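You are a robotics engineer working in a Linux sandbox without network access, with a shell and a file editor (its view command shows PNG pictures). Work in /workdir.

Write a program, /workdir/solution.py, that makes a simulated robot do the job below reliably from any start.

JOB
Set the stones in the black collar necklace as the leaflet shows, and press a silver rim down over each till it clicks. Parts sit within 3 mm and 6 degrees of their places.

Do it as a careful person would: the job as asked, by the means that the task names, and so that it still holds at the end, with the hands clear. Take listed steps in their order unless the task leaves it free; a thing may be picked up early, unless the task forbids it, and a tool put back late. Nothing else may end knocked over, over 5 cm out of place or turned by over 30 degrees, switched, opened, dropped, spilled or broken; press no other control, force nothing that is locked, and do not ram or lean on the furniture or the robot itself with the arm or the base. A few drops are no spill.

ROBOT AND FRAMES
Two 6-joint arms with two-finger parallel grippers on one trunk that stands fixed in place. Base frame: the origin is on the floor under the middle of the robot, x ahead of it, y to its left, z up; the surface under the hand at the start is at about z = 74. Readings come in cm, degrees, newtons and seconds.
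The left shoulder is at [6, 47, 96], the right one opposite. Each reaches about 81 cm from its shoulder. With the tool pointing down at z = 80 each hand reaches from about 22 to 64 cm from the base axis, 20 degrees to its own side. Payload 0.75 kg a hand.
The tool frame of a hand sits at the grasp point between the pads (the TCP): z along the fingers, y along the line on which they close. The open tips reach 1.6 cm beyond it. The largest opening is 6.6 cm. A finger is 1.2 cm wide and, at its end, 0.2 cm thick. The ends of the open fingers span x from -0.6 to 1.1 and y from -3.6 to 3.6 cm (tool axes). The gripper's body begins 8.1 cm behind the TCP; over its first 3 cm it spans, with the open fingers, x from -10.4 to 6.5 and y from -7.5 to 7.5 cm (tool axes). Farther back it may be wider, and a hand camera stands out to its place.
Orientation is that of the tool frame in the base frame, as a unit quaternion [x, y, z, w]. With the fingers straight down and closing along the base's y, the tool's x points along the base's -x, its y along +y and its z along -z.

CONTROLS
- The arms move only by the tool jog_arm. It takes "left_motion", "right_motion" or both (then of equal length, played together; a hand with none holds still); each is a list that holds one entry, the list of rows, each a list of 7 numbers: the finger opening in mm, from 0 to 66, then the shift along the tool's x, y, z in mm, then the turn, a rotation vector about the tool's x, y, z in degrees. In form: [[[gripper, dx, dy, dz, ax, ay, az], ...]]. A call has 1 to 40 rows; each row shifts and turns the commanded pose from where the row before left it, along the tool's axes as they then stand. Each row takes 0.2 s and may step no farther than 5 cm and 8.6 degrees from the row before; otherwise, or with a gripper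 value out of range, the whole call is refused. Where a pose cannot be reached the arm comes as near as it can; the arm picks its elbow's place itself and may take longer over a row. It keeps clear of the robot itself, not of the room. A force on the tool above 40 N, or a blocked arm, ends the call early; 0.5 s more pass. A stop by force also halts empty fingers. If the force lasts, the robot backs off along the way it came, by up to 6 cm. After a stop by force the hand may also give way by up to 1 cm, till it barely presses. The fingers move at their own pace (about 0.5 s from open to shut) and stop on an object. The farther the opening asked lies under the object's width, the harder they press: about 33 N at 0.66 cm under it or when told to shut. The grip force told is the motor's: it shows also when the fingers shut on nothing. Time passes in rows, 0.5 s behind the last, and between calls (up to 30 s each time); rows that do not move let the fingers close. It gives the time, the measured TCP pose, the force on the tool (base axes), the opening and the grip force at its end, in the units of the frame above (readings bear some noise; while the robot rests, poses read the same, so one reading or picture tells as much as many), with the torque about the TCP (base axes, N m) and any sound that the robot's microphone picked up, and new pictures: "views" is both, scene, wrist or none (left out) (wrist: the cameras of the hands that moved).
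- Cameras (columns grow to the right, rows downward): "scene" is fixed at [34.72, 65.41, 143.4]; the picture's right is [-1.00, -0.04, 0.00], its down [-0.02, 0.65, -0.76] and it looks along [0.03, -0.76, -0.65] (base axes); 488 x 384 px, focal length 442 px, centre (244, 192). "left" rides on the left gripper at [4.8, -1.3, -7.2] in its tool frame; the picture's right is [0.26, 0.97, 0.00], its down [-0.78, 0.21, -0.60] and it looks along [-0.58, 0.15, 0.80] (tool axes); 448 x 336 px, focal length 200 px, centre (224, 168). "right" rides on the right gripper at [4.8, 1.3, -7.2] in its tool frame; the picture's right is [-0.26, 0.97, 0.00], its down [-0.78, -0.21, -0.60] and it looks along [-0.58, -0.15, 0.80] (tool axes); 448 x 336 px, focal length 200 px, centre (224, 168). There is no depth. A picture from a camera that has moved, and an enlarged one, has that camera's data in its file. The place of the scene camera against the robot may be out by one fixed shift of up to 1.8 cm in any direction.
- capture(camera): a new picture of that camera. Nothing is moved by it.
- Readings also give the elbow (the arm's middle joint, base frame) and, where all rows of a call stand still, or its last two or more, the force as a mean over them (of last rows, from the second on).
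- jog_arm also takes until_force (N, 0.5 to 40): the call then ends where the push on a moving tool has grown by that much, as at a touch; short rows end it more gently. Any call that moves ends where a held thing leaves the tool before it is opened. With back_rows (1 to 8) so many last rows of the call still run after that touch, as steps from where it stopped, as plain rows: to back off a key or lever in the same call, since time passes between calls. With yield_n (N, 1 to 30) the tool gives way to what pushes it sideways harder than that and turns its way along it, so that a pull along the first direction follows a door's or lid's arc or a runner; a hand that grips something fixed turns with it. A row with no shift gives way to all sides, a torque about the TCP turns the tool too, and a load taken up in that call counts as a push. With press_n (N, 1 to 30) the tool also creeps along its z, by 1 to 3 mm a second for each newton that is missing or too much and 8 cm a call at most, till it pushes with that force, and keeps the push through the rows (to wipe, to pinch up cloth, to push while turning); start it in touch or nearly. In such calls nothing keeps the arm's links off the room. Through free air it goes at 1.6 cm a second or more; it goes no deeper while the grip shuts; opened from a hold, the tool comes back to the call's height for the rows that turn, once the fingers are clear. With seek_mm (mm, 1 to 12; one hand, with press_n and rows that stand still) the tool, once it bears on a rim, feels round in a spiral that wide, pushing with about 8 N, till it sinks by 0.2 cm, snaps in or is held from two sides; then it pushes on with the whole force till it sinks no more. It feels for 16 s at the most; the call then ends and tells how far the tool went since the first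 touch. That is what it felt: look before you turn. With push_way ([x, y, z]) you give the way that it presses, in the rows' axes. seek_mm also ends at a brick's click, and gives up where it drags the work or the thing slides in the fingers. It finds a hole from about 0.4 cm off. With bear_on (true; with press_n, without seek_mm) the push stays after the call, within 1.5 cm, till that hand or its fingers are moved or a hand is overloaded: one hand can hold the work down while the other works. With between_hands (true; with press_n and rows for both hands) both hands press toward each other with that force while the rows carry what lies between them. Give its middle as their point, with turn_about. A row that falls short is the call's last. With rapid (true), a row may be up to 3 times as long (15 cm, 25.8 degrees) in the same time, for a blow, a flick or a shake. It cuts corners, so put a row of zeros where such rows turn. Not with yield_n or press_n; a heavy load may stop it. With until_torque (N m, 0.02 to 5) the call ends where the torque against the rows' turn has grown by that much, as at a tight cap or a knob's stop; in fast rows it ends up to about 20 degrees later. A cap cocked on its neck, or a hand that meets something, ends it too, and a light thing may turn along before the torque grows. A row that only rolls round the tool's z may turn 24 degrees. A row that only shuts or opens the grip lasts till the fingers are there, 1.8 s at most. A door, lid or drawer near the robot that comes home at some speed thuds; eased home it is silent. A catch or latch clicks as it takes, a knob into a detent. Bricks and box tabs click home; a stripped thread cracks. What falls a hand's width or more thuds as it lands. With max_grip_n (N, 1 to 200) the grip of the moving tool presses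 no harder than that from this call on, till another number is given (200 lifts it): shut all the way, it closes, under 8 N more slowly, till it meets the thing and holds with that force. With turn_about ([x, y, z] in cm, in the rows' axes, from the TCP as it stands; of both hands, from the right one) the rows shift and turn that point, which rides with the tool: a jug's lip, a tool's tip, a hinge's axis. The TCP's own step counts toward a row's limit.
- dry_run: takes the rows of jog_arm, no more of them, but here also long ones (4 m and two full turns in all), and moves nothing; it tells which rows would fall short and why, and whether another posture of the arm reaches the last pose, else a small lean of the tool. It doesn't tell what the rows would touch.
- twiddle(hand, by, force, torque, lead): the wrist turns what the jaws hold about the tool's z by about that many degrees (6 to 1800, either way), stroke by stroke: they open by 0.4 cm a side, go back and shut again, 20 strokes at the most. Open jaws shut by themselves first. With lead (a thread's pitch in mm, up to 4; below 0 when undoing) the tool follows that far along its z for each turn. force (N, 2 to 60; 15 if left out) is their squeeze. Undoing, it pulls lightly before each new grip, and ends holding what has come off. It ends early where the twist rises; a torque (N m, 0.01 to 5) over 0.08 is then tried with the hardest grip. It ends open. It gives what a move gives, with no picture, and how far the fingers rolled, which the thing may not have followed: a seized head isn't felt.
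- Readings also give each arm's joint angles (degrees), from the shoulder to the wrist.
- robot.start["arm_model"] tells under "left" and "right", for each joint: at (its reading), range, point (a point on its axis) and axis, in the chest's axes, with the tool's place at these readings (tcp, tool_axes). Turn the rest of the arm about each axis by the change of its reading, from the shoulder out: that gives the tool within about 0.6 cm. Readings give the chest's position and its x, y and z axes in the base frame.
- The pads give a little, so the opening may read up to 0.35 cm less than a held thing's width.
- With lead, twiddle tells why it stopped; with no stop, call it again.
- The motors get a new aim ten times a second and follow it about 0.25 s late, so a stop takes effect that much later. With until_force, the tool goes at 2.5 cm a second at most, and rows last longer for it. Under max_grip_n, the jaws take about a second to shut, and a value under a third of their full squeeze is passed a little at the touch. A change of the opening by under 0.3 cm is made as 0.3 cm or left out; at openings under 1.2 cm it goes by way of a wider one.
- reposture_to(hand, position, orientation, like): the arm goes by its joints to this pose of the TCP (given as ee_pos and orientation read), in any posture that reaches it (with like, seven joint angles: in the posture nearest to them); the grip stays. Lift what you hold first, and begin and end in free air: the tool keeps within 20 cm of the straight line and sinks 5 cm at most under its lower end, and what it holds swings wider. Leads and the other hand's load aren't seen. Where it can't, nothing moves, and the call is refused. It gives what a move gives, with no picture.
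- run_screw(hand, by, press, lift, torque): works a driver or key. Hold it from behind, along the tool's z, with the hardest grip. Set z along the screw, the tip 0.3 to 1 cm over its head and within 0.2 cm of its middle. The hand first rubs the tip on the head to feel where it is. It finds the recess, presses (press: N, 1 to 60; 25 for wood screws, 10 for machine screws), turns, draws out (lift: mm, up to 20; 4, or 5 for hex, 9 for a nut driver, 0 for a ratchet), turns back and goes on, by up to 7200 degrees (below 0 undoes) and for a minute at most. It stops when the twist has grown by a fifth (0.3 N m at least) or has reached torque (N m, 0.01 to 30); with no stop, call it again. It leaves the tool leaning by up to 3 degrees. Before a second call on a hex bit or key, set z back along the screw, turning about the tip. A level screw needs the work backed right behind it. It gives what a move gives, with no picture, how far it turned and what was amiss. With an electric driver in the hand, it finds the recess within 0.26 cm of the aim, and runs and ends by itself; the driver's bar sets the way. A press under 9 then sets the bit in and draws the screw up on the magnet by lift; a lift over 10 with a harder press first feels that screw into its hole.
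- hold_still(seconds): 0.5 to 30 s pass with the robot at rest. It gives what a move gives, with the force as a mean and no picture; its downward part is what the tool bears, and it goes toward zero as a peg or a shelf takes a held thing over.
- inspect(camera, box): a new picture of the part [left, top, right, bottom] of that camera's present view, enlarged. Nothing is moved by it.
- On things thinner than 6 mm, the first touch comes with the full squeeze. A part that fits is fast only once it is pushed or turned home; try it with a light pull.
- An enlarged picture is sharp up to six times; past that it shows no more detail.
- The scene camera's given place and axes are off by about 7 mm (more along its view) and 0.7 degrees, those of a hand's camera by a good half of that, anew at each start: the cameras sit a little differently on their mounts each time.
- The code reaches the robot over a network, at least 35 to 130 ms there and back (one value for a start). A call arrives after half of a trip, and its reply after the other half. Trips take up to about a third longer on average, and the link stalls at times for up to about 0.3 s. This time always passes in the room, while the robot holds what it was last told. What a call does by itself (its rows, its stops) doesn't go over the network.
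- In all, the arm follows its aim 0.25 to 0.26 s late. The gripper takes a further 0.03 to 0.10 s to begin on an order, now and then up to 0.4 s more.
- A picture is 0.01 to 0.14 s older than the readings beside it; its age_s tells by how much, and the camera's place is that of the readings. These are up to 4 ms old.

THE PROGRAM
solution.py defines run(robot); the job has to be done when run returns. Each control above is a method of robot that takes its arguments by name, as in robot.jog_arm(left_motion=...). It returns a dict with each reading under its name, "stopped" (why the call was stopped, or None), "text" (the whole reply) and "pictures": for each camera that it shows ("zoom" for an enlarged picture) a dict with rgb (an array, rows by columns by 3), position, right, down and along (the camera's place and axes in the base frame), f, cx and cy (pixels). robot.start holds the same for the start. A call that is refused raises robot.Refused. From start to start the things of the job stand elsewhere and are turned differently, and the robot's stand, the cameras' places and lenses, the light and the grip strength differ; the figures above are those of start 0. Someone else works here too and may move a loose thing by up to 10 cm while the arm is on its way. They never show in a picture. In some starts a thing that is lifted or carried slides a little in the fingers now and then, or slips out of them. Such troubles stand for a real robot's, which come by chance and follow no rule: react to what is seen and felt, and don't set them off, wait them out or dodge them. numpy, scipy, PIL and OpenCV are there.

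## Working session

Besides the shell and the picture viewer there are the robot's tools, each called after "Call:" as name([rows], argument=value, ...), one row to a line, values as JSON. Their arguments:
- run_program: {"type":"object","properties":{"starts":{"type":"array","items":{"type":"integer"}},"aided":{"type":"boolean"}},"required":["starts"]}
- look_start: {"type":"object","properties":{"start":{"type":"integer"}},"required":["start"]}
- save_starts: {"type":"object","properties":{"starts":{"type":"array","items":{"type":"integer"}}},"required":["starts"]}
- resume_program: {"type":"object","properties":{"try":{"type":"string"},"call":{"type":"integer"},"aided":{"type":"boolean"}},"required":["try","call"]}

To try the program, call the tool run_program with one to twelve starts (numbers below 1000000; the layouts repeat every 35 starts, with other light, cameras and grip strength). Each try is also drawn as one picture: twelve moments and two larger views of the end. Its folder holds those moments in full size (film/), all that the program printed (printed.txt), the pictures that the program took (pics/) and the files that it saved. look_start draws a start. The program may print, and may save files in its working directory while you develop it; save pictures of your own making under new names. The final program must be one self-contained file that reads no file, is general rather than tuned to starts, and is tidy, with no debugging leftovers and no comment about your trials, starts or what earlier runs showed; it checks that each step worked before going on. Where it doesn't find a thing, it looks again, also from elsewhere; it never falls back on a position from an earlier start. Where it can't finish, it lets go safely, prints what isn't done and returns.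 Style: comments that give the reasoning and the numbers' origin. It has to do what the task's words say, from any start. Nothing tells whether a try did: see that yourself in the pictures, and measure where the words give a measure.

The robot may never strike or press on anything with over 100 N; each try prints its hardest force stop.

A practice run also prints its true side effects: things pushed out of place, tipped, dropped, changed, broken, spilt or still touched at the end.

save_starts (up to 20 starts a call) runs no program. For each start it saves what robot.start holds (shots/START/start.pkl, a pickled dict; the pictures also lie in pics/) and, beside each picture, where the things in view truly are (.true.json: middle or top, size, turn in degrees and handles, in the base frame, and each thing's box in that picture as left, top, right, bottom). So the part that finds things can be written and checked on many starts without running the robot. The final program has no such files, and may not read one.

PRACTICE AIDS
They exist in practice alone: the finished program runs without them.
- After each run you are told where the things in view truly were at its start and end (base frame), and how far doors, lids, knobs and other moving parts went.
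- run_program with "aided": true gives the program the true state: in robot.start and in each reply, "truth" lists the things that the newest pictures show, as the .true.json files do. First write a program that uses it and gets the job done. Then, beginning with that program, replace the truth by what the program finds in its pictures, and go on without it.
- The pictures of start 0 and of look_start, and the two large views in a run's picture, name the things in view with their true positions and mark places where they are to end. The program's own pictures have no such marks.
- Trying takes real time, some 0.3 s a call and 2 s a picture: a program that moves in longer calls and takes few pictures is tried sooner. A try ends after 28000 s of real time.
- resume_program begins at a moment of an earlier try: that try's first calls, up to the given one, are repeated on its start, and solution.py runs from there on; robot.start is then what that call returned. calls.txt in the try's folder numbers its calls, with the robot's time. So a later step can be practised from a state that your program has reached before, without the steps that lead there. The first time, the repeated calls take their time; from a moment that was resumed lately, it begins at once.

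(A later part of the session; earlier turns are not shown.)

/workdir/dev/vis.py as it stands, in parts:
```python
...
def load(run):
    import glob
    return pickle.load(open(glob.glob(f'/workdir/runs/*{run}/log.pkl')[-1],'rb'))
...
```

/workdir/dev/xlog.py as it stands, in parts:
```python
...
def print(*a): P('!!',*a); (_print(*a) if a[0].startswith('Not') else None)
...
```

```bash
cd /workdir/dev; cat src/10_kin.py src/15_shapes_hand.py src/20_vision.py src/25_shapes.py
```

```text
# ---------------------------------------------------------------- kinematics
# Link lengths, the bend of the upper arm and the ranges follow from robot.start["arm_model"].
# The arm has six joints; the third of the seven readings is always zero.
UPPER_ARM, UPPER_BEND, FOREARM, HAND = 30.585, 11.227, 30.0, 19.974
Q_MIN = np.array([-175., -104, 2, -175, -105, -175])
Q_MAX = np.array([175., 70, 178, 175, 126, 175])
REAL_JOINTS = [0, 1, 3, 4, 5, 6]
MIRROR = {"left": -1, "right": 1}
SHOULDER = {"left": np.array([6., 47, 96]), "right": np.array([6., -47, 96])}
UP = np.array([0., 0, 1])


def turn(axis, degrees):
    """Rotation matrices about base axis 0, 1 or 2; takes arrays of angles too."""
    a = np.radians(degrees)
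    i, j = (axis + 1) % 3, (axis + 2) % 3
    m = np.zeros(np.shape(a) + (3, 3))
    m[..., axis, axis] = 1
    m[..., i, i] = m[..., j, j] = np.cos(a)
    m[..., j, i] = np.sin(a)
    m[..., i, j] = -np.sin(a)
    return m


def rotation(vector):
    """Rotation matrix of a rotation vector in degrees."""
    return cv2.Rodrigues(np.radians(np.asarray(vector, float)))[0]


def rotation_vector(matrix):
    return Rotation.from_matrix(matrix).as_rotvec(degrees=True)


def unit(v):
    v = np.asarray(v, float)
    return v / (np.linalg.norm(v, axis=-1, keepdims=True) + 1e-12)


def angle_between(a, b):
    return np.degrees(np.arccos(np.clip(np.sum(unit(a) * unit(b), -1), -1, 1)))


def links(side, q):
    """Elbow, wrist centre, TCP and tool axes for joint angles q (one set or many)."""
    q, m = np.asarray(q, float), MIRROR[side]
    waist = turn(2, m * q[..., 0])
    forearm = waist @ turn(1, q[..., 1] + q[..., 2])
    axes = forearm @ turn(2, m * q[..., 3]) @ turn(1, q[..., 4]) @ turn(2, m * q[..., 5])
    elbow = SHOULDER[side] + UPPER_ARM * (waist @ turn(1, q[..., 1] + UPPER_BEND))[..., 2]
    wrist = elbow + FOREARM * forearm[..., 2]
    return elbow, wrist, wrist + HAND * axes[..., 2], axes


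def forward(side, q):
    return links(side, q)[2:]


def inverse(side, position, axes):
    """Joint angles with the elbow up and the wrist bent down; NaN where out of reach."""
    m = MIRROR[side]
    w = position - HAND * axes[..., 2] - SHOULDER[side]
    cosine = (np.sum(w * w, -1) - UPPER_ARM ** 2 - FOREARM ** 2) / (2 * UPPER_ARM * FOREARM)
    bend = np.arccos(np.where(abs(cosine) <= 1, cosine, np.nan))
    heading = np.degrees(np.arctan2(w[..., 1], w[..., 0]))
    shoulder = np.degrees(np.arctan2(np.hypot(w[..., 0], w[..., 1]), w[..., 2])
                          - np.arctan2(FOREARM * np.sin(bend), UPPER_ARM + FOREARM * cosine)) - UPPER_BEND
    elbow = np.degrees(bend) + UPPER_BEND
    r = np.swapaxes(turn(2, heading) @ turn(1, shoulder + elbow), -1, -2) @ axes
    wrist = np.degrees([m * np.arctan2(r[..., 1, 2], r[..., 0, 2]), np.arccos(np.clip(r[..., 2, 2], -1, 1)),
                        m * np.arctan2(r[..., 2, 1], -r[..., 2, 0])])
    return np.stack([m * heading, shoulder, elbow, *wrist], -1)


def jacobian(side, q):
    """Shift (cm) and turn (degrees) of the tool per degree of each joint."""
    position, axes = forward(side, q + np.vstack([np.zeros(6), 1e-3 * np.eye(6)]))
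    return np.vstack([(position[1:] - position[0]).T, rotation_vector(axes[1:] @ axes[0].T).T]) / 1e-3


def tool_axes(heading, lean):
    """Fingers down, closing level and leaning toward the heading; a positive lean raises the camera."""
    return turn(2, heading) @ turn(1, 180 - np.asarray(lean, float)) @ turn(2, 180)

# ---------------------------------------------------------------- the hand's shape
# Measured in enlarged wrist pictures at several openings: the finger ends in an edge from x = -0.145 to
# 0.845 that is 0.164 thick; the slopes say how its four sides run back from there, per cm along -z.
TIP_Z, TIP_BACK, TIP_FRONT, TIP_THICK = 1.6, -.145, .845, .164
SLOPE_FRONT, SLOPE_BACK, SLOPE_OUTER, SLOPE_INNER = .19, .334, .46, .092


def finger_section(side, opening, back, margin=0.):
    """The four corners of one finger (side is 1 or -1), that far behind its end, in the tool frame."""
    inner = opening / 2 - .01
    return np.array([[x, side * y, TIP_Z - back + (margin if back == 0 else 0)]
                     for x in (TIP_BACK - SLOPE_BACK * back - margin, TIP_FRONT + SLOPE_FRONT * back + margin)
                     for y in (inner + SLOPE_INNER * back - margin, inner + TIP_THICK + SLOPE_OUTER * back + margin)])

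# ---------------------------------------------------------------- pictures and outline fitting
# Everything is found by laying the outline of a known shape over a picture. An outline is a tuple of
# points, their tangents and the length that each point stands for. A pose is (position, axes).
ORIGIN = np.zeros(3), np.eye(3)


def shifted(pose, twist):
    """The pose shifted (cm) and turned about its own origin (degrees), both in base axes."""
    return pose[0] + twist[:3], rotation(twist[3:]) @ pose[1]


def twist_between(pose, other):
    return np.r_[other[0] - pose[0], rotation_vector(other[1] @ pose[1].T)]


def compose(outer, inner):
    return outer[0] + outer[1] @ inner[0], outer[1] @ inner[1]


def relative(outer, pose):
    return outer[1].T @ (pose[0] - outer[0]), outer[1].T @ pose[1]


def polyline(points, spacing):
    """Outline along the straight pieces between the points."""
    pieces = []
    for a, b in zip(points[:-1], points[1:]):
        a, b = np.asarray(a, float), np.asarray(b, float)
        n = int(np.ceil(np.linalg.norm(b - a) / spacing))
        pieces.append((a + np.outer((np.arange(n) + .5) / n, b - a), np.tile(unit(b - a), (n, 1)),
                       np.full(n, np.linalg.norm(b - a) / n)))
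    return joined(pieces)


def circle(centre, radius, spacing, weight=1.):
    n = int(np.ceil(2 * np.pi * radius / spacing))
    a = (np.arange(n) + .5) * 2 * np.pi / n
    return (centre + radius * np.c_[np.cos(a), np.sin(a), 0 * a], np.c_[-np.sin(a), np.cos(a), 0 * a],
            np.full(n, weight * 2 * np.pi * radius / n))


def joined(outlines):
    return tuple(np.concatenate(column) for column in zip(*outlines))


def only(outline, keep):
    return tuple(column[keep] for column in outline)


def placed(outline, pose):
    return outline[0] @ pose[1].T + pose[0], outline[1] @ pose[1].T, outline[2]


def lookup(image, pixels):
    """Values of an image between its pixels; pixels has the shape (rows, columns, 2)."""
    return cv2.remap(image, pixels.astype(np.float32), None, cv2.INTER_LINEAR, borderMode=cv2.BORDER_REPLICATE)


class Picture:
    """A picture with its camera's pose and a mask of what the fingers leave free."""

    def __init__(self, shot, pose):
        self.rgb = np.ascontiguousarray(shot["rgb"])
        self.focal = shot["f"]
        self.centre = np.array([shot["cx"], shot["cy"]]) - .5
        self.pose = pose
        self.smooth = cv2.GaussianBlur(self.rgb.astype(np.float32), (0, 0), .8)
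        self.free = np.zeros(self.rgb.shape[:2], np.uint8)
        self.free[3:-3, 3:-3] = 1
        self.heeded = np.ones_like(self.free)
        self.fields = {}

    def heeding(self, mask):
        """A copy in which edges count only on this mask."""
        other = copy.copy(self)
        other.heeded, other.fields = mask, {}
        return other

    def block(self, corners):
        """Mask out the convex hull of these points."""
        pixels = np.clip(self.project(corners), -2e4, 2e4).astype(np.int32)
        cv2.fillConvexPoly(self.free, cv2.convexHull(pixels), 0)

    def project(self, points):
        v = (points - self.pose[0]) @ self.pose[1]
        return v[..., :2] / np.maximum(v[..., 2:], .3) * self.focal + self.centre

    def ray(self, pixel):
        v = (np.asarray(pixel, float) - self.centre) / self.focal
        return unit(np.concatenate([v, np.ones(v.shape[:-1] + (1,))], -1) @ self.pose[1].T)

    def at_height(self, pixel, z):
        ray = self.ray(pixel)
        return self.pose[0] + ray * (z - self.pose[0][2]) / np.minimum(ray[..., 2:], -1e-3)

    def scale(self, point):
        """Pixels per cm at that point."""
        return self.focal / max((point - self.pose[0]) @ self.pose[1][:, 2], .3)

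    def shows(self, points):
        u, v = np.clip(self.project(points), 0, np.array(self.free.shape[::-1]) - 1).round().astype(int).T
        return self.free[v, u] > 0

    def trace(self, outline):
        """Pixels, unit normals and lengths (pixels) of an outline."""
        pixels = self.project(outline[0])
        along = (self.project(outline[0] + .01 * outline[1]) - pixels) * 100
        return pixels, unit(along)[:, ::-1] * [1, -1], np.linalg.norm(along, axis=1) * outline[2]

    def edges(self, pixels, normals, reach):
        """The best edge within reach along each normal: its offset and its contrast (0 for none)."""
        steps = np.arange(-np.ceil(reach) - 1, np.ceil(reach) + 1.1, .5)
        line = pixels[:, None] + steps[:, None] * normals[:, None]
        along = normals[:, None, ::-1] * [1, -1]
        profile = sum(lookup(self.smooth, line + k * along) for k in (-1.5, 0, 1.5)) / 3
        slope = np.linalg.norm(profile[:, 2:] - profile[:, :-2], axis=2) / (profile.mean((1, 2))[:, None] + 20)
        before, middle, after = slope[:, :-2], slope[:, 1:-1], slope[:, 2:]
        steps = steps[2:-2]
        merit = np.sqrt(np.minimum(middle, .3)) * np.exp(-(steps / reach) ** 2) * (middle >= before) * (middle > after)
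        merit *= lookup(self.heeded, line[:, 2:-2])
        best = np.arange(len(pixels)), merit.argmax(1)
        a, b, c = before[best], middle[best], after[best]
        offsets = steps[best[1]] + .25 * np.clip((a - c) / (a - 2 * b + c - 1e-9), -1, 1)
        return offsets, np.where(merit[best] > 0, b, 0)

    def field(self, cell):
        """Edge directions as doubled angles on a grid of so many pixels: near 1 in size on a clear edge."""
        if cell not in self.fields:
            tone = cv2.GaussianBlur(np.log(self.smooth + 20), (0, 0), .6 * cell)
            dx, dy = (cv2.Sobel(tone, cv2.CV_32F, *d, scale=cell / 8)[::cell, ::cell] for d in ((1, 0), (0, 1)))
            doubled = np.dstack([(dx * dx - dy * dy).sum(2), 2 * (dx * dy).sum(2)])
            size = np.linalg.norm(doubled, axis=2)
            # Only what stands out against its surroundings counts, so soft shadows drop out.
            self.fields[cell] = doubled / (size + .025 ** 2 + .6 * cv2.GaussianBlur(size, (0, 0), 2))[..., None]
        return self.fields[cell] * (self.free * self.heeded)[::cell, ::cell, None]

    def scores(self, outlines, reach, cell):
        """For each outline a map of the edge length that it covers when shifted by up to reach pixels."""
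        n, field = int(np.ceil(reach / cell)), self.field(cell)
        limit = np.array(field.shape[1::-1]) + n
        field = np.pad(field, ((2 * n, 2 * n), (2 * n, 2 * n), (0, 0)))
        for outline in outlines:
            pixels, normals, lengths = self.trace(outline)
            cells = np.round(pixels / cell).astype(int)
            near = ((cells >= -n) & (cells < limit)).all(1)
            if not near.any():
                yield np.zeros((2 * n + 1, 2 * n + 1))
                continue
            cells, (x, y) = cells[near], normals[near].T
            low, high = cells.min(0), cells.max(0) + 1
            template = np.zeros((*(high - low)[::-1], 2), np.float32)
            np.add.at(template, tuple((cells - low).T[::-1]), np.c_[x * x - y * y, 2 * x * y] * lengths[near, None])
            yield cv2.matchTemplate(field[low[1] + n:high[1] + 3 * n, low[0] + n:high[0] + 3 * n], template, cv2.TM_CCORR)

    def slide(self, outline_at, poses, reach, cell):
        """Shift each pose across the view, by up to reach cm, to where it fits best; gives the scores and the poses."""
        merits, found = [], []
        maps = self.scores([outline_at(pose) for pose in poses], reach * self.scale(poses[0][0]), cell)
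        for (position, axes), scores in zip(poses, maps):
            shift = (np.array(cv2.minMaxLoc(scores)[3]) - len(scores) // 2) * cell
            merits.append(scores.max() / self.scale(poses[0][0]))
            found.append((position + self.pose[1][:, :2] @ shift / self.scale(position), axes))
        return np.array(merits), found

    def best_slide(self, outline_at, poses, reach, cell):
        merits, found = self.slide(outline_at, poses, reach, cell)
        return found[merits.argmax()]

    def levelled(self, middle, half_width, scale):
        """The view round a point as if the camera looked straight down, with so many pixels to the cm there."""
        size, height = int(2 * half_width * scale), self.pose[0][2] - middle[2]
        axes = turn(0, 180)
        centre = size / 2 - (middle - self.pose[0]) @ axes[:, :2] * scale
        grid = np.stack(np.meshgrid(*[np.arange(size) + .5] * 2), -1)
        pixels = self.project(self.pose[0] + np.dstack([(grid - centre) / scale, np.full((size, size), height)]) @ axes.T)
        rgb = cv2.GaussianBlur(self.rgb, (0, 0), max(.4 * self.scale(middle) / scale, .1))
        level = Picture(dict(rgb=lookup(rgb, pixels), f=scale * height, cx=centre[0], cy=centre[1]), (self.pose[0], axes))
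        level.free = cv2.erode(lookup(self.free, pixels), np.ones((3, 3)))
        return level


@dataclass
class Fit:
    pose: tuple
    information: np.ndarray  # of the twist, from the edges alone
    length: float            # cm of outline in view
    matched: float           # cm of it that lie on an edge


def align(picture, outline_at, pose, spread, reaches, expected=None):
    """Pull a rigid outline onto the picture's edges; spread is how far (cm, degrees) it may lie from expected."""
    expected = expected or pose
    prior = np.diag(1 / np.square(spread)) if np.ndim(spread) == 1 else np.linalg.inv(spread)
    for reach in reaches:
        outline = outline_at(pose)
        outline = only(outline, picture.shows(outline[0]))
        if len(outline[0]) < 8:
            return Fit(pose, np.zeros((6, 6)), 0, 0)
        pixels, normals, lengths = picture.trace(outline)
        offsets, contrast = picture.edges(pixels, normals, reach)
        local = (outline[0] - picture.pose[0]) @ picture.pose[1]
        pull = np.c_[normals, -(normals * local[:, :2]).sum(1) / local[:, 2]] * picture.focal / local[:, 2:]
        pull = pull @ picture.pose[1].T
        slopes = np.c_[pull, np.radians(np.cross(outline[0] - pose[0], pull))]
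        # Edge errors hang together over some 20 pixels, so that length counts as one sample of 0.5 pixels.
        clear = contrast ** 2 / (contrast ** 2 + .03 ** 2)
        trust = clear * lengths / 20 / .5 ** 2
        off, twist = twist_between(expected, pose), np.zeros(6)
        for _ in range(4):
            miss = offsets - slopes @ twist
            weights = trust / (1 + (miss / max(.6, reach / 3)) ** 2) ** 2
            information = slopes.T @ (slopes * weights[:, None])
            twist = np.linalg.solve(information + prior, slopes.T @ (weights * offsets) - prior @ off)
        pose = shifted(pose, twist)
    near = np.exp(-((offsets - slopes @ twist) / max(1.2, reach / 2)) ** 2)
    scale = picture.scale(pose[0])
    return Fit(pose, information, lengths.sum() / scale, (clear * near * lengths).sum() / scale)

# ---------------------------------------------------------------- the work's shapes
# All measured in enlarged pictures. The collar's frame lies on the board's top under the middle of the wooden
# disc that the collar is laid round; its x points to the disc's key, away from the cups.
BOARD_THICK, BOARD_MIDDLE, BOARD_HALF = 1.1, np.array([-3.5, 0]), np.array([12., 28])
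PLATE_TOP, CUP_FLOOR, DISC_TOP, CUP_TOP = .32, .4, .45, .8
DISC_RADIUS, CUP_CIRCLE, CUP_WALL = 6., 8., .19
CUP_ANGLES = (0, 27, 51.45, 73.95)
STONE_RADII = (1.3, 1.1, .95, .8)


def on_collar(angle, radius, z):
    a = np.radians(angle)
    return np.stack([-radius * np.cos(a), radius * np.sin(a), z + 0 * a], -1)


def collar_outline():
    key = [[6.1, 1.43, DISC_TOP], [7, 1.43, DISC_TOP], [7, -1.43, DISC_TOP], [6.1, -1.43, DISC_TOP]]
    angles = np.linspace(-75, 75, 61)
    edge = on_collar(angles, np.interp(abs(angles), range(0, 76, 15), (9.96, 9.92, 9.8, 9.7, 9.58, 9.41)), PLATE_TOP)
    end = np.array([[-.79, 8.62, PLATE_TOP], [.6, 6.87, PLATE_TOP]])
    pieces = [polyline(points, .3) for points in (key, np.vstack([end[::-1] * [1, -1, 1], edge, end]))]
    disc = circle([0, 0, DISC_TOP], DISC_RADIUS, .3)
    pieces.append(only(disc, disc[0][:, 0] < 0))
    for angle, radius in zip(CUP_ANGLES, STONE_RADII):
        pieces += [circle(on_collar(a, CUP_CIRCLE, CUP_TOP), radius + CUP_WALL, .25) for a in {angle, -angle}]
    return joined(pieces)


COLLAR = collar_outline()


class Kind:
    """A turned part, given by its profile as (radius, height) corners and the weight of those that show as creases.
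    Its frame lies in the middle of its base."""

    def __init__(self, name, size, profile, creases, hue=None):
        self.name, self.size, self.hue = name, size, hue
        self.profile, self.creases = np.array(profile), creases
        self.radius, self.height = self.profile.max(0)
        self.solid = np.zeros((150, 200), np.uint8)  # the section, in tenths of a mm
        cv2.fillPoly(self.solid, [np.round(np.vstack([self.profile * [-1, 1], self.profile[::-1]]) * 100).astype(int)
                                  if hue else np.round(self.profile * 100).astype(int)], 1)
        self.solid = cv2.erode(self.solid, np.ones((3, 3)))
        self.solid[0] = 0
        self.views = {}

    def view(self, angle, distance):
        """The outline for an eye in the x-z plane, that many degrees off the axis and that far away."""
        if (angle, distance) not in self.views:
            way = turn(1, angle)[:, 2]
            pieces = [circle([0, 0, self.profile[i, 1]], self.profile[i, 0], .12, weight) for i, weight in self.creases.items()]
            # A smooth face draws a line where it turns away from the eye.
            for a, b in zip(self.profile[:-1], self.profile[1:]):
                if b[1] - a[1] > .3 and abs(b[0] - a[0]) < .01 and way[0] * distance > 1.05 * a[0]:
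                    x = a[0] ** 2 / (way[0] * distance)
                    pieces += [polyline([[x, y, a[1]], [x, y, b[1]]], .12) for y in np.sqrt(a[0] ** 2 - x * x) * np.array([1, -1])]
            if self.hue:
                stretch = np.array([self.radius - LEDGE] * 2 + [self.height - SHOULDER_HEIGHT])
                points, tangents, lengths = placed(circle(0, 1, .12), (0, turn(1, np.degrees(np.arctan2(*(way / stretch)[::2])))))
                dome = (points * stretch + [0, 0, SHOULDER_HEIGHT], unit(tangents * stretch),
                        lengths * np.linalg.norm(tangents * stretch, axis=1))
                pieces.append(only(dome, points[:, 2] > .15))
            outline = joined(pieces)
            toward_eye = unit(self.height / 2 * UP + distance * way - outline[0])
            sight = outline[0][:, None] + np.arange(.04, 3.5, .03)[:, None] * toward_eye[:, None]
            radius, height = np.hypot(sight[..., 0], sight[..., 1]), sight[..., 2]
            hidden = self.solid[np.clip(height * 100, 0, 149).astype(int), np.clip(radius * 100, 0, 199).astype(int)]
            self.views[angle, distance] = only(outline, ~hidden.any(1))
        return self.views[angle, distance]

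    def outline(self, pose, eye):
        sight = eye - pose[0] - pose[1][:, 2] * self.height / 2
        angle = 3 * int(round(angle_between(sight, pose[1][:, 2]) / 3))
        distance = 1.4 ** round(np.log(np.linalg.norm(sight)) / np.log(1.4))
        return placed(self.view(angle, distance), (pose[0], axes_along(pose[1][:, 2], sight)))

    def rest_height(self, tilt):
        """Height of the grip point over level ground that the part touches with this tilt."""
        radius, height = self.profile.T
        return (radius * abs(np.sin(np.radians(tilt))) + (GRIP_HEIGHT - height) * np.cos(np.radians(tilt))).max()

    def hull(self, pose, margin=0.):
        """Points whose convex hull holds the part."""
        rings = [circle([0, 0, z], self.radius + margin, .5)[0] for z in (-margin, self.height + margin)]
        return np.vstack(rings) @ pose[1].T + pose[0]


def axes_along(z, toward=(1., .01, .02)):
    """Axes with this z, and with x as near to the other direction as can be."""
    y = unit(np.cross(z, toward))
    return np.stack([np.cross(y, z), y, z], -1)


SHOULDER_HEIGHT, LEDGE, RIM_HEIGHT = .72, .2, .9
RESTING = .15       # of a rim's base over the seat, before it has clicked
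GRIP_HEIGHT = .5    # the grip point, on a part's axis: within its straight wall and about at its centre of mass


def grip_point(pose):
    return pose[0] + GRIP_HEIGHT * pose[1][:, 2]


def stone(name, size, hue):
    r, height = STONE_RADII[size], (1.3, 1.2, 1.2, 1.1)[size]
    a = np.radians(np.arange(0, 91, 10))
    dome = np.c_[(r - LEDGE) * np.cos(a), SHOULDER_HEIGHT + (height - SHOULDER_HEIGHT) * np.sin(a)]
    return Kind(name + " stone", size, [(r - .12, 0), (r, .11), (r, SHOULDER_HEIGHT), *dome], dict.fromkeys(range(4), 1), hue)


def rim(name, size):
    r = STONE_RADII[size]
    profile = [(r + .275, 0), (r + .4, 0), (r + .4, .85), (r + .35, RIM_HEIGHT), (r - .15, RIM_HEIGHT), (r - .15, .7),
               (r + .2, .6)]
    # Of the chamfer's two edges, often only one shows.
    return Kind(name + " rim", size, profile, {0: 1, 1: 1, 2: .5, 3: .6, 4: 1, 5: 1})


# The leaflet's colours from the middle cup outward, with their hue on OpenCV's scale of 180.
STONES = [stone("large purple", 0, 149), stone("medium teal", 1, 86), stone("small red", 2, 3), stone("tiny blue", 3, 115)]
SPARES = [stone("medium yellow", 1, 20), stone("small green", 2, 58)]
RIMS = [rim(name, size) for size, name in enumerate(("large", "medium", "small", "tiny"))]
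```

```bash
cd /workdir/dev; cat src/40_calibrate.py src/50_find.py; cat xlog.py rep.sh core.py build.sh
```

```text
# ---------------------------------------------------------------- calibration
def finger_outline(opening):
    """The edges that the camera sees against the table: the fingers' ends and the two edges that run back."""
    pieces = []
    for side in (1, -1):
        inner_back, _, inner_front, outer_front = finger_section(side, opening, 0)
        far = finger_section(side, opening, 2)
        pieces.append(polyline([far[0], inner_back, inner_front, outer_front, far[3]], .08))
    return joined(pieces)


def fit_mount(arm):
    """Correct the camera's place on the hand by where it sees the fingertips; says whether it found them."""
    tips = compose(arm.pose, (TIP_Z * UP, np.eye(3)))[0]
    picture = arm.look(tips, 3.6, margin=0)
    outline = finger_outline(arm.width)
    position, axes = picture.tool
    # The told place is out by about 0.4 cm across the view and by more along it; this covers five times that.
    guesses = [(position + depth * picture.pose[1][:, 2], axes) for depth in np.arange(-3, 3.1, .2)]
    guess = picture.best_slide(lambda pose: placed(outline, pose), guesses, 2, 3)
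    fit = align(picture, lambda pose: placed(outline, pose), guess, [1, 1, 1, .4, .4, .4], (8, 5, 3, 2, 2))
    if fit.matched < .75 * fit.length or fit.length < 6:
        return False
    arm.mount = relative(fit.pose, picture.pose)
    return True


def collar_at(pose):
    return placed(COLLAR, pose)


def search_collar(picture, middle, reach, turns):
    """The collar in a picture, within reach of a point and turned by one of these angles, or None."""
    level = picture.levelled(middle, reach + 11, 8)
    guesses = [(middle + height * UP, turn(2, angle)) for angle in turns for height in (-1, 0, 1)]
    scale = picture.scale(middle)
    merits, guesses = level.slide(collar_at, guesses, reach, 2)
    fits = [align(picture, collar_at, guesses[i], [1, 1, 1, 4, 4, 4], (.5 * scale, .4 * scale, .25 * scale, .15 * scale, 3, 2, 2))
            for i in np.argsort(-merits)[:3]]
    best = max(fits, key=lambda fit: fit.matched)
    return best if best.matched > max(.6 * best.length, 20) else None


def calibrate(arms, room, sightings):
    """Find the joints' offsets and the collar's pose that explain all sightings (arm, picture, fit) best."""
    seen = []
    for arm, picture, fit, doubt in sightings:
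        weights = np.linalg.cholesky(np.linalg.inv(np.linalg.inv(fit.information) + doubt)).T
        seen.append((arms.index(arm), picture.q, relative(picture.pose, fit.pose), weights))
    offsets = [arm.offsets for arm in arms]

    def misses(x):
        collar = x[:3], turn(2, x[3])
        # The task gives the table's height, and says that the wrist is out by degrees and the rest by less.
        out = [[(x[2] - TABLE_GUESS - BOARD_THICK) / .3], x[4:] / np.tile([1, 1, 1, 3, 3, 3], len(arms))]
        for i, q, in_camera, weights in seen:
            camera = compose(forward(arms[i].side, q + x[4 + 6 * i:10 + 6 * i]), arms[i].mount)
            out.append(weights @ twist_between(compose(camera, in_camera), collar))
        return np.concatenate(out)

    first = np.r_[room.collar[0], rotation_vector(room.collar[1])[2], *offsets]
    x = least_squares(misses, first, loss="soft_l1", f_scale=2, max_nfev=12).x
    room.collar = x[:3], turn(2, x[3])
    for i, arm in enumerate(arms):
        arm.offsets = x[4 + 6 * i:10 + 6 * i]

# ---------------------------------------------------------------- finding the parts
def refit(picture, kind, pose, reach, spread):
    """The part's pose in a close picture, when it lies within reach (cm) of this one."""
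    def outline_at(at):
        return kind.outline(at, picture.pose[0])

    scale, sight = picture.scale(pose[0]), unit(pose[0] - picture.pose[0])
    guesses = [(pose[0] + depth * spread[2] * sight, pose[1]) for depth in (-1, 0, 1)]
    guess = picture.best_slide(outline_at, guesses, reach, max(2, int(.05 * scale)))
    return align(picture, outline_at, guess, spread, np.maximum(np.array([.12, .09, .06, .045, .03, .03]) * scale, 1.5))


def filled_collar(room):
    """The collar's outline with the rims that lie on it, and the middle of the top and the radius of each part there."""
    pieces, posts = [COLLAR], []
    for part in room.parts:
        if part.cup:
            height = SHOULDER_HEIGHT if part.kind.hue else RIM_HEIGHT + RESTING * (not part.fast)
            top = on_collar(part.cup.angle, CUP_CIRCLE, CUP_FLOOR + height)
            posts.append((top, part.kind.radius))
            # Over the outer cups the fingers hide nearly all else.
            pieces += [circle(top, STONE_RADII[part.kind.size] + edge, .25) for edge in (-.15, .375) if not part.kind.hue]
    return joined(pieces), posts


def track_collar(arm, room, picture):
    """The collar as this picture shows it to this arm."""
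    outline, posts = filled_collar(room)
    eye = room.local(picture.pose[0])
    for top, radius in posts:
        points = outline[0]
        # Where the sight line from each point passes the post, from its foot to a little over its top.
        shares = np.linspace(0, 1, 4)[:, None, None] * (top[2] + .1 - points[:, 2:]) / (eye[2] - points[:, 2:])
        apart = np.linalg.norm((points + shares * (eye - points) - top)[..., :2], axis=2).min(0)
        outline = only(outline, (apart > radius + .08) | (points[:, 2] > top[2] - .01))
    scale = picture.scale(room.collar[0])
    guess = picture.best_slide(lambda pose: placed(outline, pose), [room.collar], 1, 2)
    return align(picture, lambda pose: placed(outline, pose), guess,
                 2 * arm.doubt(room.collar[0]) + np.diag([.1, .1, .1, .1, .1, .3]) ** 2, (.2 * scale, .12 * scale, 3, 2, 2), room.collar)


def directions(tilts, spacing):
    """Unit vectors with these tilts from upright, about that many degrees apart all round."""
    return np.vstack([turn(2, np.linspace(0, 360, max(round(360 * np.sin(np.radians(tilt)) / spacing), 1), endpoint=False))
                      @ turn(1, tilt)[:, 2] for tilt in tilts])


def resting(room, kind, ray_from, point, axis):
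    """The pose of a part with this axis that is seen at the point, when it lies on what is under it."""
    tilt = angle_between(axis, UP)
    if 12 < tilt < 70 and abs(room.beside_board(point)) < kind.radius + .5:
        z = room.board_top + .1  # it leans on the board's edge
    else:
        z = room.ground(point) + kind.rest_height(tilt) + (kind.height / 2 - GRIP_HEIGHT) * axis[2]
    middle = ray_from + (point - ray_from) * (z - ray_from[2]) / (point[2] - ray_from[2])
    return middle - axis * kind.height / 2, axes_along(axis)


def merit(fit):
    """Outline that lies on edges speaks for a fit, and the rest against it; but faint edges are often missed."""
    return fit.matched - .4 * fit.length


def identify(pictures, room, kinds, point, axes, reach, count):
    """Which of the kinds lies near the point, and how. So many unlike guesses are fitted; gives (kind, a fit for each
    picture) for each, the best first."""
    if abs(room.beside_board(point)) < 3:
        # A part that leans on the board's edge is tilted square to it.
        leaning = turn(1, np.r_[15:66:5, -160:-114:9])[:, :, 2] @ axes_along(UP, room.off_board(point)).T
        axes = np.vstack([axes, leaning[leaning[:, 2] > axes[:, 2].min() - .01]])
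    tried = []
    for kind in kinds:
        merits, poses = zip(*[picture.slide(lambda pose: kind.outline(pose, picture.pose[0]),
                                            [resting(room, kind, picture.pose[0], point, axis) for axis in axes],
                                            reach, max(1, round(.08 * picture.scale(point)))) for picture in pictures])
        for axis, total, *found in zip(axes, sum(merits), *poses):
            # A long outline gathers more by chance.
            length = sum(kind.outline(pose, picture.pose[0])[2].sum() for picture, pose in zip(pictures, found))
            tried.append((total - .2 * length, kind, axis, found))
    best = []
    for _, kind, axis, poses in sorted(tried, key=lambda entry: -entry[0]):
        if len(best) < count and all(kind is not other or angle_between(axis, theirs) > 22 for other, theirs, _ in best):
            best.append((kind, axis, [resting(room, kind, picture.pose[0], pose[0] + axis * kind.height / 2, axis)
                                      for picture, pose in zip(pictures, poses)]))
    return sorted([(kind, settle(pictures, kind, poses)) for kind, _, poses in best], key=lambda entry: -sum(map(merit, entry[1])))


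def settle(pictures, kind, poses):
    """Fit a part in several pictures. They share its axis, but each has its own error of some mm in the place."""
    start, spread = poses, np.array([.3, .3, .3, 8, 8, 8])
    for reach in (.16, .12, .09, .06, .04, .03):
        fits = [align(picture, lambda at: kind.outline(at, picture.pose[0]), pose, spread,
                      [max(reach * picture.scale(pose[0]), 1.5)], (first[0], pose[1]))
                for picture, pose, first in zip(pictures, poses, start)]
        weights = [np.linalg.inv(np.linalg.inv(fit.information + np.diag(1 / spread ** 2))[3:, 3:] + np.eye(3)) for fit in fits]
        turns = [weight @ twist_between(poses[0], fit.pose)[3:] for weight, fit in zip(weights, fits)]
        axes = rotation(np.linalg.solve(sum(weights), sum(turns))) @ poses[0][1]
        poses = [(fit.pose[0] + (fit.pose[1] - axes)[:, 2] * kind.height / 2, axes) for fit in fits]
    return [Fit(pose, fit.information, fit.length, fit.matched) for pose, fit in zip(poses, fits)]


WOOD = np.array([1.16, 1, .78])  # red, green and blue of the table and the board in white light
SURE = 4.5          # a rim with this merit in the survey is one; corners and shadows stay under it, and so do a few rims
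FAINT = 9           # a stone's tint is over 12 even in the hand's shadow; an empty cup's is under 6
SURVEY_SCALE = 12   # pixels to the cm in the levelled picture, about what the camera gives from the survey's height


def balanced(picture):
    """The picture without its colour cast, which is told by the wood that fills most of it."""
    pixels = picture.smooth[::4, ::4].reshape(-1, 3)
    wood = pixels[(pixels.mean(1) > 50) & (pixels[:, 0] > 1.1 * pixels[:, 2])]
    gains = np.clip(WOOD / np.median(wood / wood[:, 1:2], 0), .88, 1.12) if len(wood) > 200 else 1
    return (picture.rgb * gains).astype(np.float32)


def tint_of(picture, kind):
    """How strongly each pixel has a stone's colour: in full within 11 degrees of its hue, not at all from 44 on."""
    phases = np.radians(2 * kind.hue - np.array([0, 120, 240], np.float32))
    rgb = cv2.GaussianBlur(balanced(picture), (0, 0), .8)
    along, across = rgb @ np.cos(phases), abs(rgb @ np.sin(phases))
    return along - 1.3 * np.maximum(across - .2 * along, 0)


def framed(picture, kind, pose):
    """Whether a rim in this pose has its stone's colour in the middle and not on its face. By their edges alone,
    a bare stone and its cup would pass for a rim."""
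    tint, radius = tint_of(picture, STONES[kind.size]), STONE_RADII[kind.size]
    middle, face = (lookup(tint, picture.project(placed(circle(RIM_HEIGHT * UP, r, .05), pose)[0])[None])
                    for r in (radius / 2, radius))
    # A bare stone's colour covers over 0.3 of that circle, give or take the fit's error; a rim leaves under 0.1.
    return np.median(middle) > FAINT and np.mean(face > max(.35 * np.median(middle), FAINT)) < .15


def colour_miss(picture, kind, pose, rimmed=False):
    """How far (cm) the middle of a stone's colour lies from where this pose has it; infinite if it isn't there.
    Unlike its edges, the colour can't be mixed up with the cup's wall."""
    tint = tint_of(picture, kind)
    lip, radius = (RIM_HEIGHT, kind.radius - LEDGE) if rimmed else (CUP_TOP - CUP_FLOOR, kind.radius)
    rings = np.vstack([circle([0, 0, max(z, lip)], min(r, radius) + .01, .1)[0] for r, z in kind.profile])
    hull = cv2.convexHull(np.round(picture.project(rings @ pose[1].T + pose[0]) * 16).astype(np.int32))
    expected, scale = cv2.fillConvexPoly(np.zeros_like(picture.free), hull, 1, shift=4), picture.scale(pose[0])
    near = cv2.distanceTransform(1 - expected, cv2.DIST_L2, 3) < .7 * scale
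    expected = expected * picture.free > 0
    if expected.sum() < (radius * scale) ** 2 or np.median(tint[expected]) < FAINT:
        return np.inf
    seen = (tint > max(.35 * np.median(tint[expected]), 7)) & near & (picture.free > 0)
    return np.linalg.norm(np.argwhere(seen).mean(0) - np.argwhere(expected).mean(0)) / scale


def colour_masks(picture, kinds):
    """Where the picture has each stone's colour."""
    hue, saturation, value = np.moveaxis(cv2.cvtColor(balanced(picture) / 255, cv2.COLOR_RGB2HSV), -1, 0)
    for kind in kinds:
        # The wood's own hue lies between red and yellow, so those two have to be strong to count.
        strength, width = (.6, 6) if kind.hue < 30 else (.26, 13)
        yield (abs((hue / 2 - kind.hue + 90) % 180 - 90) <= width) & (saturation > strength) & (value > .1)


def narrowed(picture, kind, point):
    """For a stone, only edges near its colour count: the board's side looks much like a stone on its edge.
    Shade and glare take up to 0.35 cm off the colour."""
    if not kind.hue:
        return picture
    off_colour = 1 - cv2.medianBlur(next(colour_masks(picture, [kind])).astype(np.uint8), 5)
    return picture.heeding((cv2.distanceTransform(off_colour, cv2.DIST_L2, 3) < .35 * picture.scale(point)).astype(np.uint8))


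def glints(picture, kind, pose):
    """Whether a lamp is mirrored in the face that a stone turns to the camera. Such a spot stands out by over 120 on
    a dome and by under 50 on a base. The wall mirrors a streak either way up, so it is left out."""
    radius, domed = kind.radius - .25, (picture.pose[0] - pose[0]) @ pose[1][:, 2] > 0
    rings = ((SHOULDER_HEIGHT, radius), (kind.height, radius / 2)) if domed else ((0, radius),)
    pixels = picture.project(placed(joined(circle(z * UP, r, .1) for z, r in rings), pose)[0])
    face = cv2.fillConvexPoly(np.zeros_like(picture.free), cv2.convexHull(pixels.round().astype(np.int32)), 1)
    spots = cv2.morphologyEx(picture.smooth.min(2), cv2.MORPH_TOPHAT, np.ones((2 * int(.2 * picture.scale(pose[0])) + 1,) * 2))
    return (spots * face).max() > 80


def ring_spots(level):
    """Pixels round which edges run on all sides, as round a rim. Grain and the board's edge run one way only."""
    n = int(1.9 * SURVEY_SCALE)
    y, x = np.mgrid[-n:n + 1, -n:n + 1] / SURVEY_SCALE
    radius, angle, field = np.hypot(x, y) + 1e-9, 2 * np.arctan2(y, x), level.field(1).astype(np.float32)
    sides = []
    for side in np.arange(4) * np.pi / 2:
        weights = ((radius > .5) & (radius < 1.8)) / radius * np.maximum(np.cos(angle - side), 0) ** 2
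        sides.append(sum(cv2.filter2D(field[..., i], -1, weights * wave(angle)) for i, wave in enumerate((np.cos, np.sin)))
                     / weights.sum())
    roundness = np.min(sides, 0)
    return np.argwhere((roundness == cv2.dilate(roundness, np.ones((n + 9, n + 9)))) & (roundness > .05))[:, ::-1]


def spot_parts(picture, room, middle, handled):
    """The parts that a picture from high up shows whole. Once parts have been handled, one may also lie on the collar
    or stand on its edge."""
    level = picture.levelled(middle, 22, SURVEY_SCALE)
    spots = []
    for kind, mask in zip(STONES + SPARES, colour_masks(level, STONES + SPARES)):
        _, _, stats, pixels = cv2.connectedComponentsWithStats(cv2.morphologyEx(mask * level.free, cv2.MORPH_OPEN, np.ones((3, 3))))
        share = stats[:, cv2.CC_STAT_AREA] / (np.pi * (kind.radius * SURVEY_SCALE) ** 2)
        spots += [([kind], pixel) for pixel in pixels[(share > .3) & (share < 2.2)]]
    spots += [(RIMS, pixel) for pixel in ring_spots(level)
              if all(np.linalg.norm(pixel - stone) > 2 * SURVEY_SCALE for _, stone in spots)]
    parts = []
    for kinds, pixel in spots:
        point = level.at_height(pixel, middle[2])
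        if not room.on_table(point) or (room.beside_collar(point) < .5 and not handled) \
                or not picture.shows(circle(point, 1, 1)[0]).all():
            continue
        # A rim on its edge looks much like the board's edge, or like what shows between the table and the stand.
        by_board, by_stand = abs(room.beside_board(point)) < 2.5, point[0] < STAND_FRONT + 6
        on_edge = kinds is not RIMS or (handled and not by_board and not by_stand)
        tilts = [0, 180] + [20, 35, 50] * int(by_board) + [90] * int(on_edge)
        kind, (fit,) = identify([picture], room, kinds, point, directions(tilts, 25), .7, 4)[0]
        if merit(fit) > (0 if kind.hue else SURE if by_stand else 1.5):
            parts.append(Part(kind, fit.pose, merit(fit)))
    return parts


def recognise(pictures, room, kinds, point):
    """The part in two close pictures: its kind, its fits, and their lead in merit over any other kind or pose."""
    guesses = identify(pictures, room, kinds, point, directions(range(0, 181, 15), 15), 1.8, 12)
    # Either way up a stone has much the same outline, but only its dome glints: the hand may shade one view, not both.
    domed = np.zeros(3)
    if kinds[0].hue:
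        shines = np.array([glints(picture, kinds[0], fit.pose) for picture, fit in zip(pictures, guesses[0][1])])
        domed = (2 * shines - 1.1 * (not shines.any())) @ unit([picture.pose[0] - point for picture in pictures])

    def worth(guess):
        one, other = (fit.pose for fit in guess[1])
        # The arm's errors part the two places by up to 0.7 cm.
        return sum(map(merit, guess[1])) + domed @ one[1][:, 2] - 3 * max(np.linalg.norm(one[0] - other[0]) - .7, 0)

    kind, fits = best = max(guesses, key=worth)
    rivals = [worth(guess) for guess in guesses
              if guess[0] is not kind or angle_between(guess[1][0].pose[1][:, 2], fits[0].pose[1][:, 2]) > 25]
    return kind, fits, worth(best) - max(rivals, default=0)


def crossing(pictures, points):
    """The point nearest to the sight lines from the pictures' cameras through these points."""
    across = [np.eye(3) - np.outer(*[unit(point - picture.pose[0])] * 2) for picture, point in zip(pictures, points)]
    return np.linalg.solve(sum(across) + 1e-3 * np.eye(3), sum(m @ point for m, point in zip(across, points)) + 1e-3 * points[0])
# ---- development logging only
import pickle,time,traceback,functools
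np.set_printoptions(suppress=True,precision=2,linewidth=220)
OUT=open('out.txt','w',buffering=1); LOG=[]; JOB=[None]; _print=print
def now(): return max(a.reply['time'] for a in JOB[0].arms) if JOB[0] else 0
def P(*a): _print('%4.0f'%now(),*a,file=OUT)
def print(*a): P('!!',*a); (_print(*a) if a[0].startswith('Not') else None)
def pack(pic): return dict(shot=dict(jpg=cv2.imencode('.png',pic.rgb)[1],f=pic.focal,cx=pic.centre[0]+.5,cy=pic.centre[1]+.5),pose=pic.pose,free=np.packbits(pic.free),tool=pic.tool,q=pic.q)
def keep(tag,pics,**k):
    LOG.append(dict(tag=tag,t=now(),pics=[pack(p) for p in pics],collar=JOB[0].room.collar,side=JOB[0].arm.side,**k)); return '#%d'%(len(LOG)-1)
def tr(name,pt,r=2.5):
    T=[t for t in JOB[0].arm.reply.get('truth',[]) if t['name'].endswith(name.split()[-1]) and np.linalg.norm(np.array(t['centre'])-pt)<r]
    return ' '.join('<%s %s T%s>'%(t['name'].split()[0],t['centre'],t['tilt']) for t in T)
def wrap(owner,name,after=None,before=None):
    f=getattr(owner,name) if owner else globals()[name]
    @functools.wraps(f)
    def g(*a,**k):
        if before: before(*a,**k)
        r=f(*a,**k)
        if after: after(r,*a,**k)
        return r
    if owner: setattr(owner,name,g)
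    else: globals()[name]=g
def fs(f): return '%.2f/%.1f'%(f.matched/max(f.length,.01),f.length)
def ps(p): return '%s %s T%.0f'%(p.kind.name,p.middle.round(1),p.tilt)
wrap(Job,'__init__',lambda r,s,robot: JOB.__setitem__(0,s))
wrap(None,'fit_mount',lambda r,a: r or P('mount failed',a.side))
wrap(None,'search_collar',lambda r,pic,*a: r or P('no collar',keep('nocollar',[pic])))
wrap(Lookout,'get_ready',lambda r,s: P('ready',s.room.collar[0],*[a.offsets.round(1) for a in s.arms]))
wrap(None,'spot_parts',lambda r,pic,room,mid,oc: keep('tile',[pic],pt=mid))
wrap(Lookout,'survey',lambda r,s,m,rad,*a: P('survey',m,rad,'; '.join('%s %.0f,%.0f T%.0f m%.0f'%(p.kind.name[:2]+p.kind.name.split()[1][:3],*p.middle[:2],p.tilt,p.merit) for p in s.room.parts if not p.cup)))
def _id(r,pics,room,kinds,point,axes,reach,count):
    if len(pics)>1: P(' identify',keep('examine',pics,kinds=[k.name for k in kinds],pt=point,best=(r[0][0].name,[f.pose for f in r[0][1]])),' | '.join('%s T%.0f m%.1f'%(k.name[:6],angle_between(f[0].pose[1][:,2],UP),sum(map(merit,f))) for k,f in r[:3]),*map(fs,r[0][1]))
wrap(None,'identify',_id)
wrap(None,'recognise',lambda r,*a: P('  recognised',r[0].name,'T%.0f lead %.1f'%(angle_between(r[1][0].pose[1][:,2],UP),r[2])))
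wrap(Lookout,'examine',lambda r,s,p: P('examined',r,p.examined,ps(p),tr(p.kind.name,p.middle)))
def _plan(r,s):
    if r: P('PLAN',ps(s.part),'cup',s.cup.angle,r.arm.side,'cost %.1f slant %.0f lean %.0f'%(r.cost,slant_of(s.part.axis@r.axes),slant_of(r.axes[2])),'pad',r.pad,'open %.1f'%r.opening)
wrap(Planner,'best',_plan)
CTX=['']
def ctx(n): return lambda *a,**k: CTX.__setitem__(0,n)
def _refit(r,pic,kind,pose,reach,spread):
    n=keep(CTX[0],[pic],kind=kind.name,fit=r.pose,prior=pose); d=twist_between(pose,r.pose)
    if CTX[0]!='watch': P('  refit',CTX[0],n,fs(r),d[:3],'%.1f'%angle_between(pose[1][:,2],r.pose[1][:,2]))
    else:
        st=align(pic,lambda at: kind.outline(at,pic.pose[0]),pose,[.01]*3+[.1]*3,[1.5]); W[:]=[n,fs(st),fs(r),'%.2f %.0f'%(np.linalg.norm(d[:3]),angle_between(pose[1][:,2],r.pose[1][:,2]))]
W=[]
wrap(None,'refit',_refit)
wrap(Setter,'take',lambda r,s,p,pl: P('  took w %.2f'%(s.arm.width-2*p.kind.radius),'off pad',grip_point(s.held)-pl.pad,'tipgap %.2f'%tip_heights(ORIGIN,s.arm.width,s.held).min()),ctx('take'))
wrap(Setter,'lift',lambda r,s: P('  lifted',*W,'tipgap %.2f'%tip_heights(ORIGIN,s.arm.width,s.held).min()),ctx('lift'))
H=[None]
wrap(Setter,'watch_hold',lambda r,s,pic: (s.held is not H[0] or not r) and P('  HOLD slid',s.held is not H[0],'known',r,*W),lambda s,pic:(ctx('watch')(),H.__setitem__(0,s.held)))
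CUP=[None]
def _track(r,arm,room,pic):
    s=JOB[0]
    if CUP[0]: P('   over',*(W if s.part else [keep('overp',[pic],pt=CUP[0].pose(r.pose)[0])]),'collar',fs(r),relative(CUP[0].pose(r.pose),compose(pic.tool,s.held))[0])
    else: P('   collar',fs(r),r.pose[0]-room.collar[0])
wrap(None,'track_collar',_track)
wrap(Setter,'line_up',lambda *a: CUP.__setitem__(0,None),lambda s,cup,*a: CUP.__setitem__(0,cup))
wrap(Job,'recover',None,lambda *a: CUP.__setitem__(0,None))
PU=[]; P0=[None]
def _push(r,a,n,anchor):
    d=a.pose[0]-P0[0]; PU.append('%d:z%.2f,xy%.2f,F%.0f/%.0f%s'%(n,d[2],np.hypot(*d[:2]),np.hypot(*a.force[:2]),a.force[2],' SNAP'*a.clicked))
wrap(Arm,'push',_push,lambda a,n,anchor: PU or P0.__setitem__(0,a.pose[0]))
wrap(Setter,'press',None,lambda *a: PU.clear())
_send=Arm.send
def send(a,*x,**k):
    try: return _send(a,*x,**k)
    except Halted as e: P('  HALT',str(e)[:90],a.force,'heard',a.reply.get('heard'),a.pose[0]); raise
Arm.send=send
wrap(Setter,'press',lambda r,s,rim,goal,pushes: P('  press','tips' if len(pushes)>2 else 'grip',rim.fast,*PU,tr('rim',rim.pose[0],2)))
wrap(None,'pressing',lambda r,arms,room,rim,out: P('PRESS',rim.kind.name,'cup',rim.cup.angle,r and '%s lean %.0f cost %.1f'%(r.arm.side,slant_of(r.axes[2]),r.cost)))
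wrap(None,'colour_miss',lambda r,pic,k,pose,*a: P('   colour %.2f'%r,k.name,keep('colour',[pic],kind=k.name,fit=pose,prior=pose)))
wrap(None,'framed',lambda r,*a: r or P('   NOT FRAMED'))
wrap(Setter,'sits_in',lambda r,s,pic,k,cup: P('  SITS',r,k.name,tr(k.name,cup.pose(s.room.collar)[0],1.5)),ctx('sits'))
class Abort(Exception): pass
FAILS=[0]
def _budget(s,*a):
    if FAILS[0]>MAXFAIL or now()>MAXTIME: raise Abort('budget')
MAXFAIL,MAXTIME=14,2200
wrap(Job,'step',None,_budget)
wrap(Job,'make_room',None,lambda s,p: P('!! MAKE ROOM',ps(p)))
wrap(Job,'recover',None,lambda *a: FAILS.__setitem__(0,FAILS[0]+1))
wrap(Setter,'lay_down',lambda r,s,put: P('  laid',tr('stone',put.spot),tr('rim',put.spot)),lambda s,put: P('  LAY',put.spot,'tilt',put.tilt,'lean %.0f'%slant_of(put.axes[2]),'cost %.1f'%put.cost))
wrap(None,'way_to',lambda r,arm,room,goal: r is None and P('  NOWAY',arm.side,arm.q,goal,'head',room.headroom(arm.pose).round(2),room.headroom(forward(arm.side,goal+arm.offsets)).round(2),'leaflet',room.leaflet,'off',arm.offsets))
import io,base64
KINDS={k.name:k for k in STONES+SPARES+RIMS}; STATES={}
def snapshot(s,*a):
    class Pk(pickle.Pickler):
        def persistent_id(self,o): return o.name if isinstance(o,Kind) else 'robot' if o is s.robot else None
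    def slim(d): return {k:v for k,v in d.items() if k not in('reply','full_view')}|dict(reply=dict(time=d['reply']['time']),full_view={k:v for k,v in d['full_view'].items() if k!='rgb'})
    f=io.BytesIO(); Pk(f).dump(dict(arms=[slim(a.__dict__) for a in s.arms],arm=s.arms.index(s.arm),room=s.room.__dict__|dict(cups=[c.__dict__ for c in s.room.cups],parts=[p.__dict__|dict(cup=p.cup and s.room.cups.index(p.cup)) for p in s.room.parts]),lost=s.lost_at))
    STATES[CALLS[0]]=f.getvalue(); P('STEP call',CALLS[0])
def restore(robot,blob):
    class Up(pickle.Unpickler):
        def persistent_load(self,n): return robot if n=='robot' else KINDS[n]
    d=Up(io.BytesIO(base64.b64decode(blob))).load(); s=Job.__new__(Job); JOB[0]=s; s.robot=robot; s.arms=[]
    for a in d['arms']:
        arm=Arm.__new__(Arm); arm.__dict__.update(a); arm.full_view['rgb']=np.zeros((336,448,3)); s.arms.append(arm)
    s.arm=s.arms[d['arm']]; s.room=room=Room(d['room']['collar']); room.leaflet=d['room']['leaflet']
    room.parts=[Part(**{k:v for k,v in p.items() if k!='upright'}|dict(cup=None if p['cup'] is None else room.cups[p['cup']])) for p in d['room']['parts']]
    s.part=s.held=None; s.reviewed=False; s.steps_left=dict.fromkeys(STONES+RIMS,STEPS); s.lost_at=d['lost']; return s
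wrap(Job,'step',None,snapshot)
CALLS=[0]; RESUME=None
class Counting:
    def __init__(s,r): s.r=r; s.start=r.start; s.Refused=r.Refused
    def __getattr__(s,n):
        def f(**k):
            CALLS[0]+=1; return getattr(s.r,n)(**k)
        return f
_run=run
def go_on(job):
    while kind:=job.next_kind(): job.steps_left[kind]-=1; job.attempt(job.step,kind)
    job.attempt(job.review_stones,True); job.attempt(job.clear_hands)
def run(robot):
    robot=Counting(robot)
    try:
        if RESUME: CALLS[0]=RESUME[0]; go_on(restore(robot,RESUME[1]))
        else: _run(robot)
        P('END')
    except Abort: P('ABORT'); _print('abort')
    except BaseException: P(traceback.format_exc()); raise
    finally: pickle.dump(LOG,open('log.pkl','wb')); pickle.dump(STATES,open('states.pkl','wb'))
#!/bin/bash
# short report of a run's logs
for d in /workdir/runs/$1_start*; do echo "== ${d##*/} $(tail -1 $d/out.txt | cut -c1-60)"; grep -E "LAY|!!|HALT|SITS False|NOWAY|examined (False|True False)|tips False|Error" $d/out.txt | sed 's/Trying again: //' | cut -c1-${2:-130}; done
import glob,os
_d=os.path.dirname(__file__)
for _f in sorted(glob.glob(_d+'/src/[0-9]*.py')): exec(compile(open(_f).read(),_f,'exec'))
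np.set_printoptions(suppress=True,precision=3,linewidth=220)
#!/bin/bash
# usage: build.sh [extra.py ...]  -> /workdir/solution.py  (no extras = final program; xlog.py = logging)
cd /workdir/dev; python3 - "$@" <<'PY'
import glob,sys
fs=sorted(glob.glob('src/[0-9]*.py'))+sys.argv[1:]
open('../solution.py','w').write('\n\n\n'.join(open(f).read().strip('\n') for f in fs)+'\n')
PY
python3 -m py_compile ../solution.py && rm -rf ../__pycache__
```

```bash
cd /workdir/dev; cat ed.py; python3 - <<'E'
import json,glob,numpy as np
xs=[]
for f in sorted(glob.glob('../shots/*/**/*.true.json',recursive=True)):
    try: T=json.load(open(f))
    except Exception as e: continue
    T=T if isinstance(T,list) else T.get('things',T)
    for t in T:
        if isinstance(t,dict) and ('stone' in t['name'] or 'rim' in t['name']):
            xs.append(t.get('centre') or t.get('middle'))
xs=np.array(xs); print(len(xs),xs.min(0),xs.max(0),np.percentile(xs[:,0],[1,5,25]))
E
grep -h "PLAN" ../runs/0{27,28,29,35,39}_start*/out.txt | sed 's/.*\[\s*\([0-9.]*\) \+\([-0-9.]*\).*T\([0-9]*\) cup.*cost \([0-9.]*\) .*/\1 \2 \3 \4/' | sort -n | head -12
```

```text
def sub(f,a,b,n=1):
    f='src/'+f if f[0].isdigit() else f
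    s=open(f).read(); assert s.count(a)>=1,(f,a); open(f,'w').write(s.replace(a,b) if n==0 else s.replace(a,b,n))
def between(f,a,b,new):
    f='src/'+f if f[0].isdigit() else f
    s=open(f).read(); i=s.index(a); j=s.index(b,i) if b else len(s); open(f,'w').write(s[:i]+new+s[j:])
2112 [ 25.6 -46.2  74.4] [70.4 42.1 75.8] [27.1 29.5 38.2]
25.8 13.6 0 3.5
26.1 15. 0 3.6
26.4 -8.3 0 3.1
26.4 28.8 0 2.7
26.5 28.7 0 2.8
26.6 -11.7 0 2.8
26.7 28.6 0 2.7
27. 8.3 0 3.0
27.7 17.1 0 2.7
27.8 13.6 0 2.6
27.8 13.8 0 2.6
27.8 4.2 0 3.0
```

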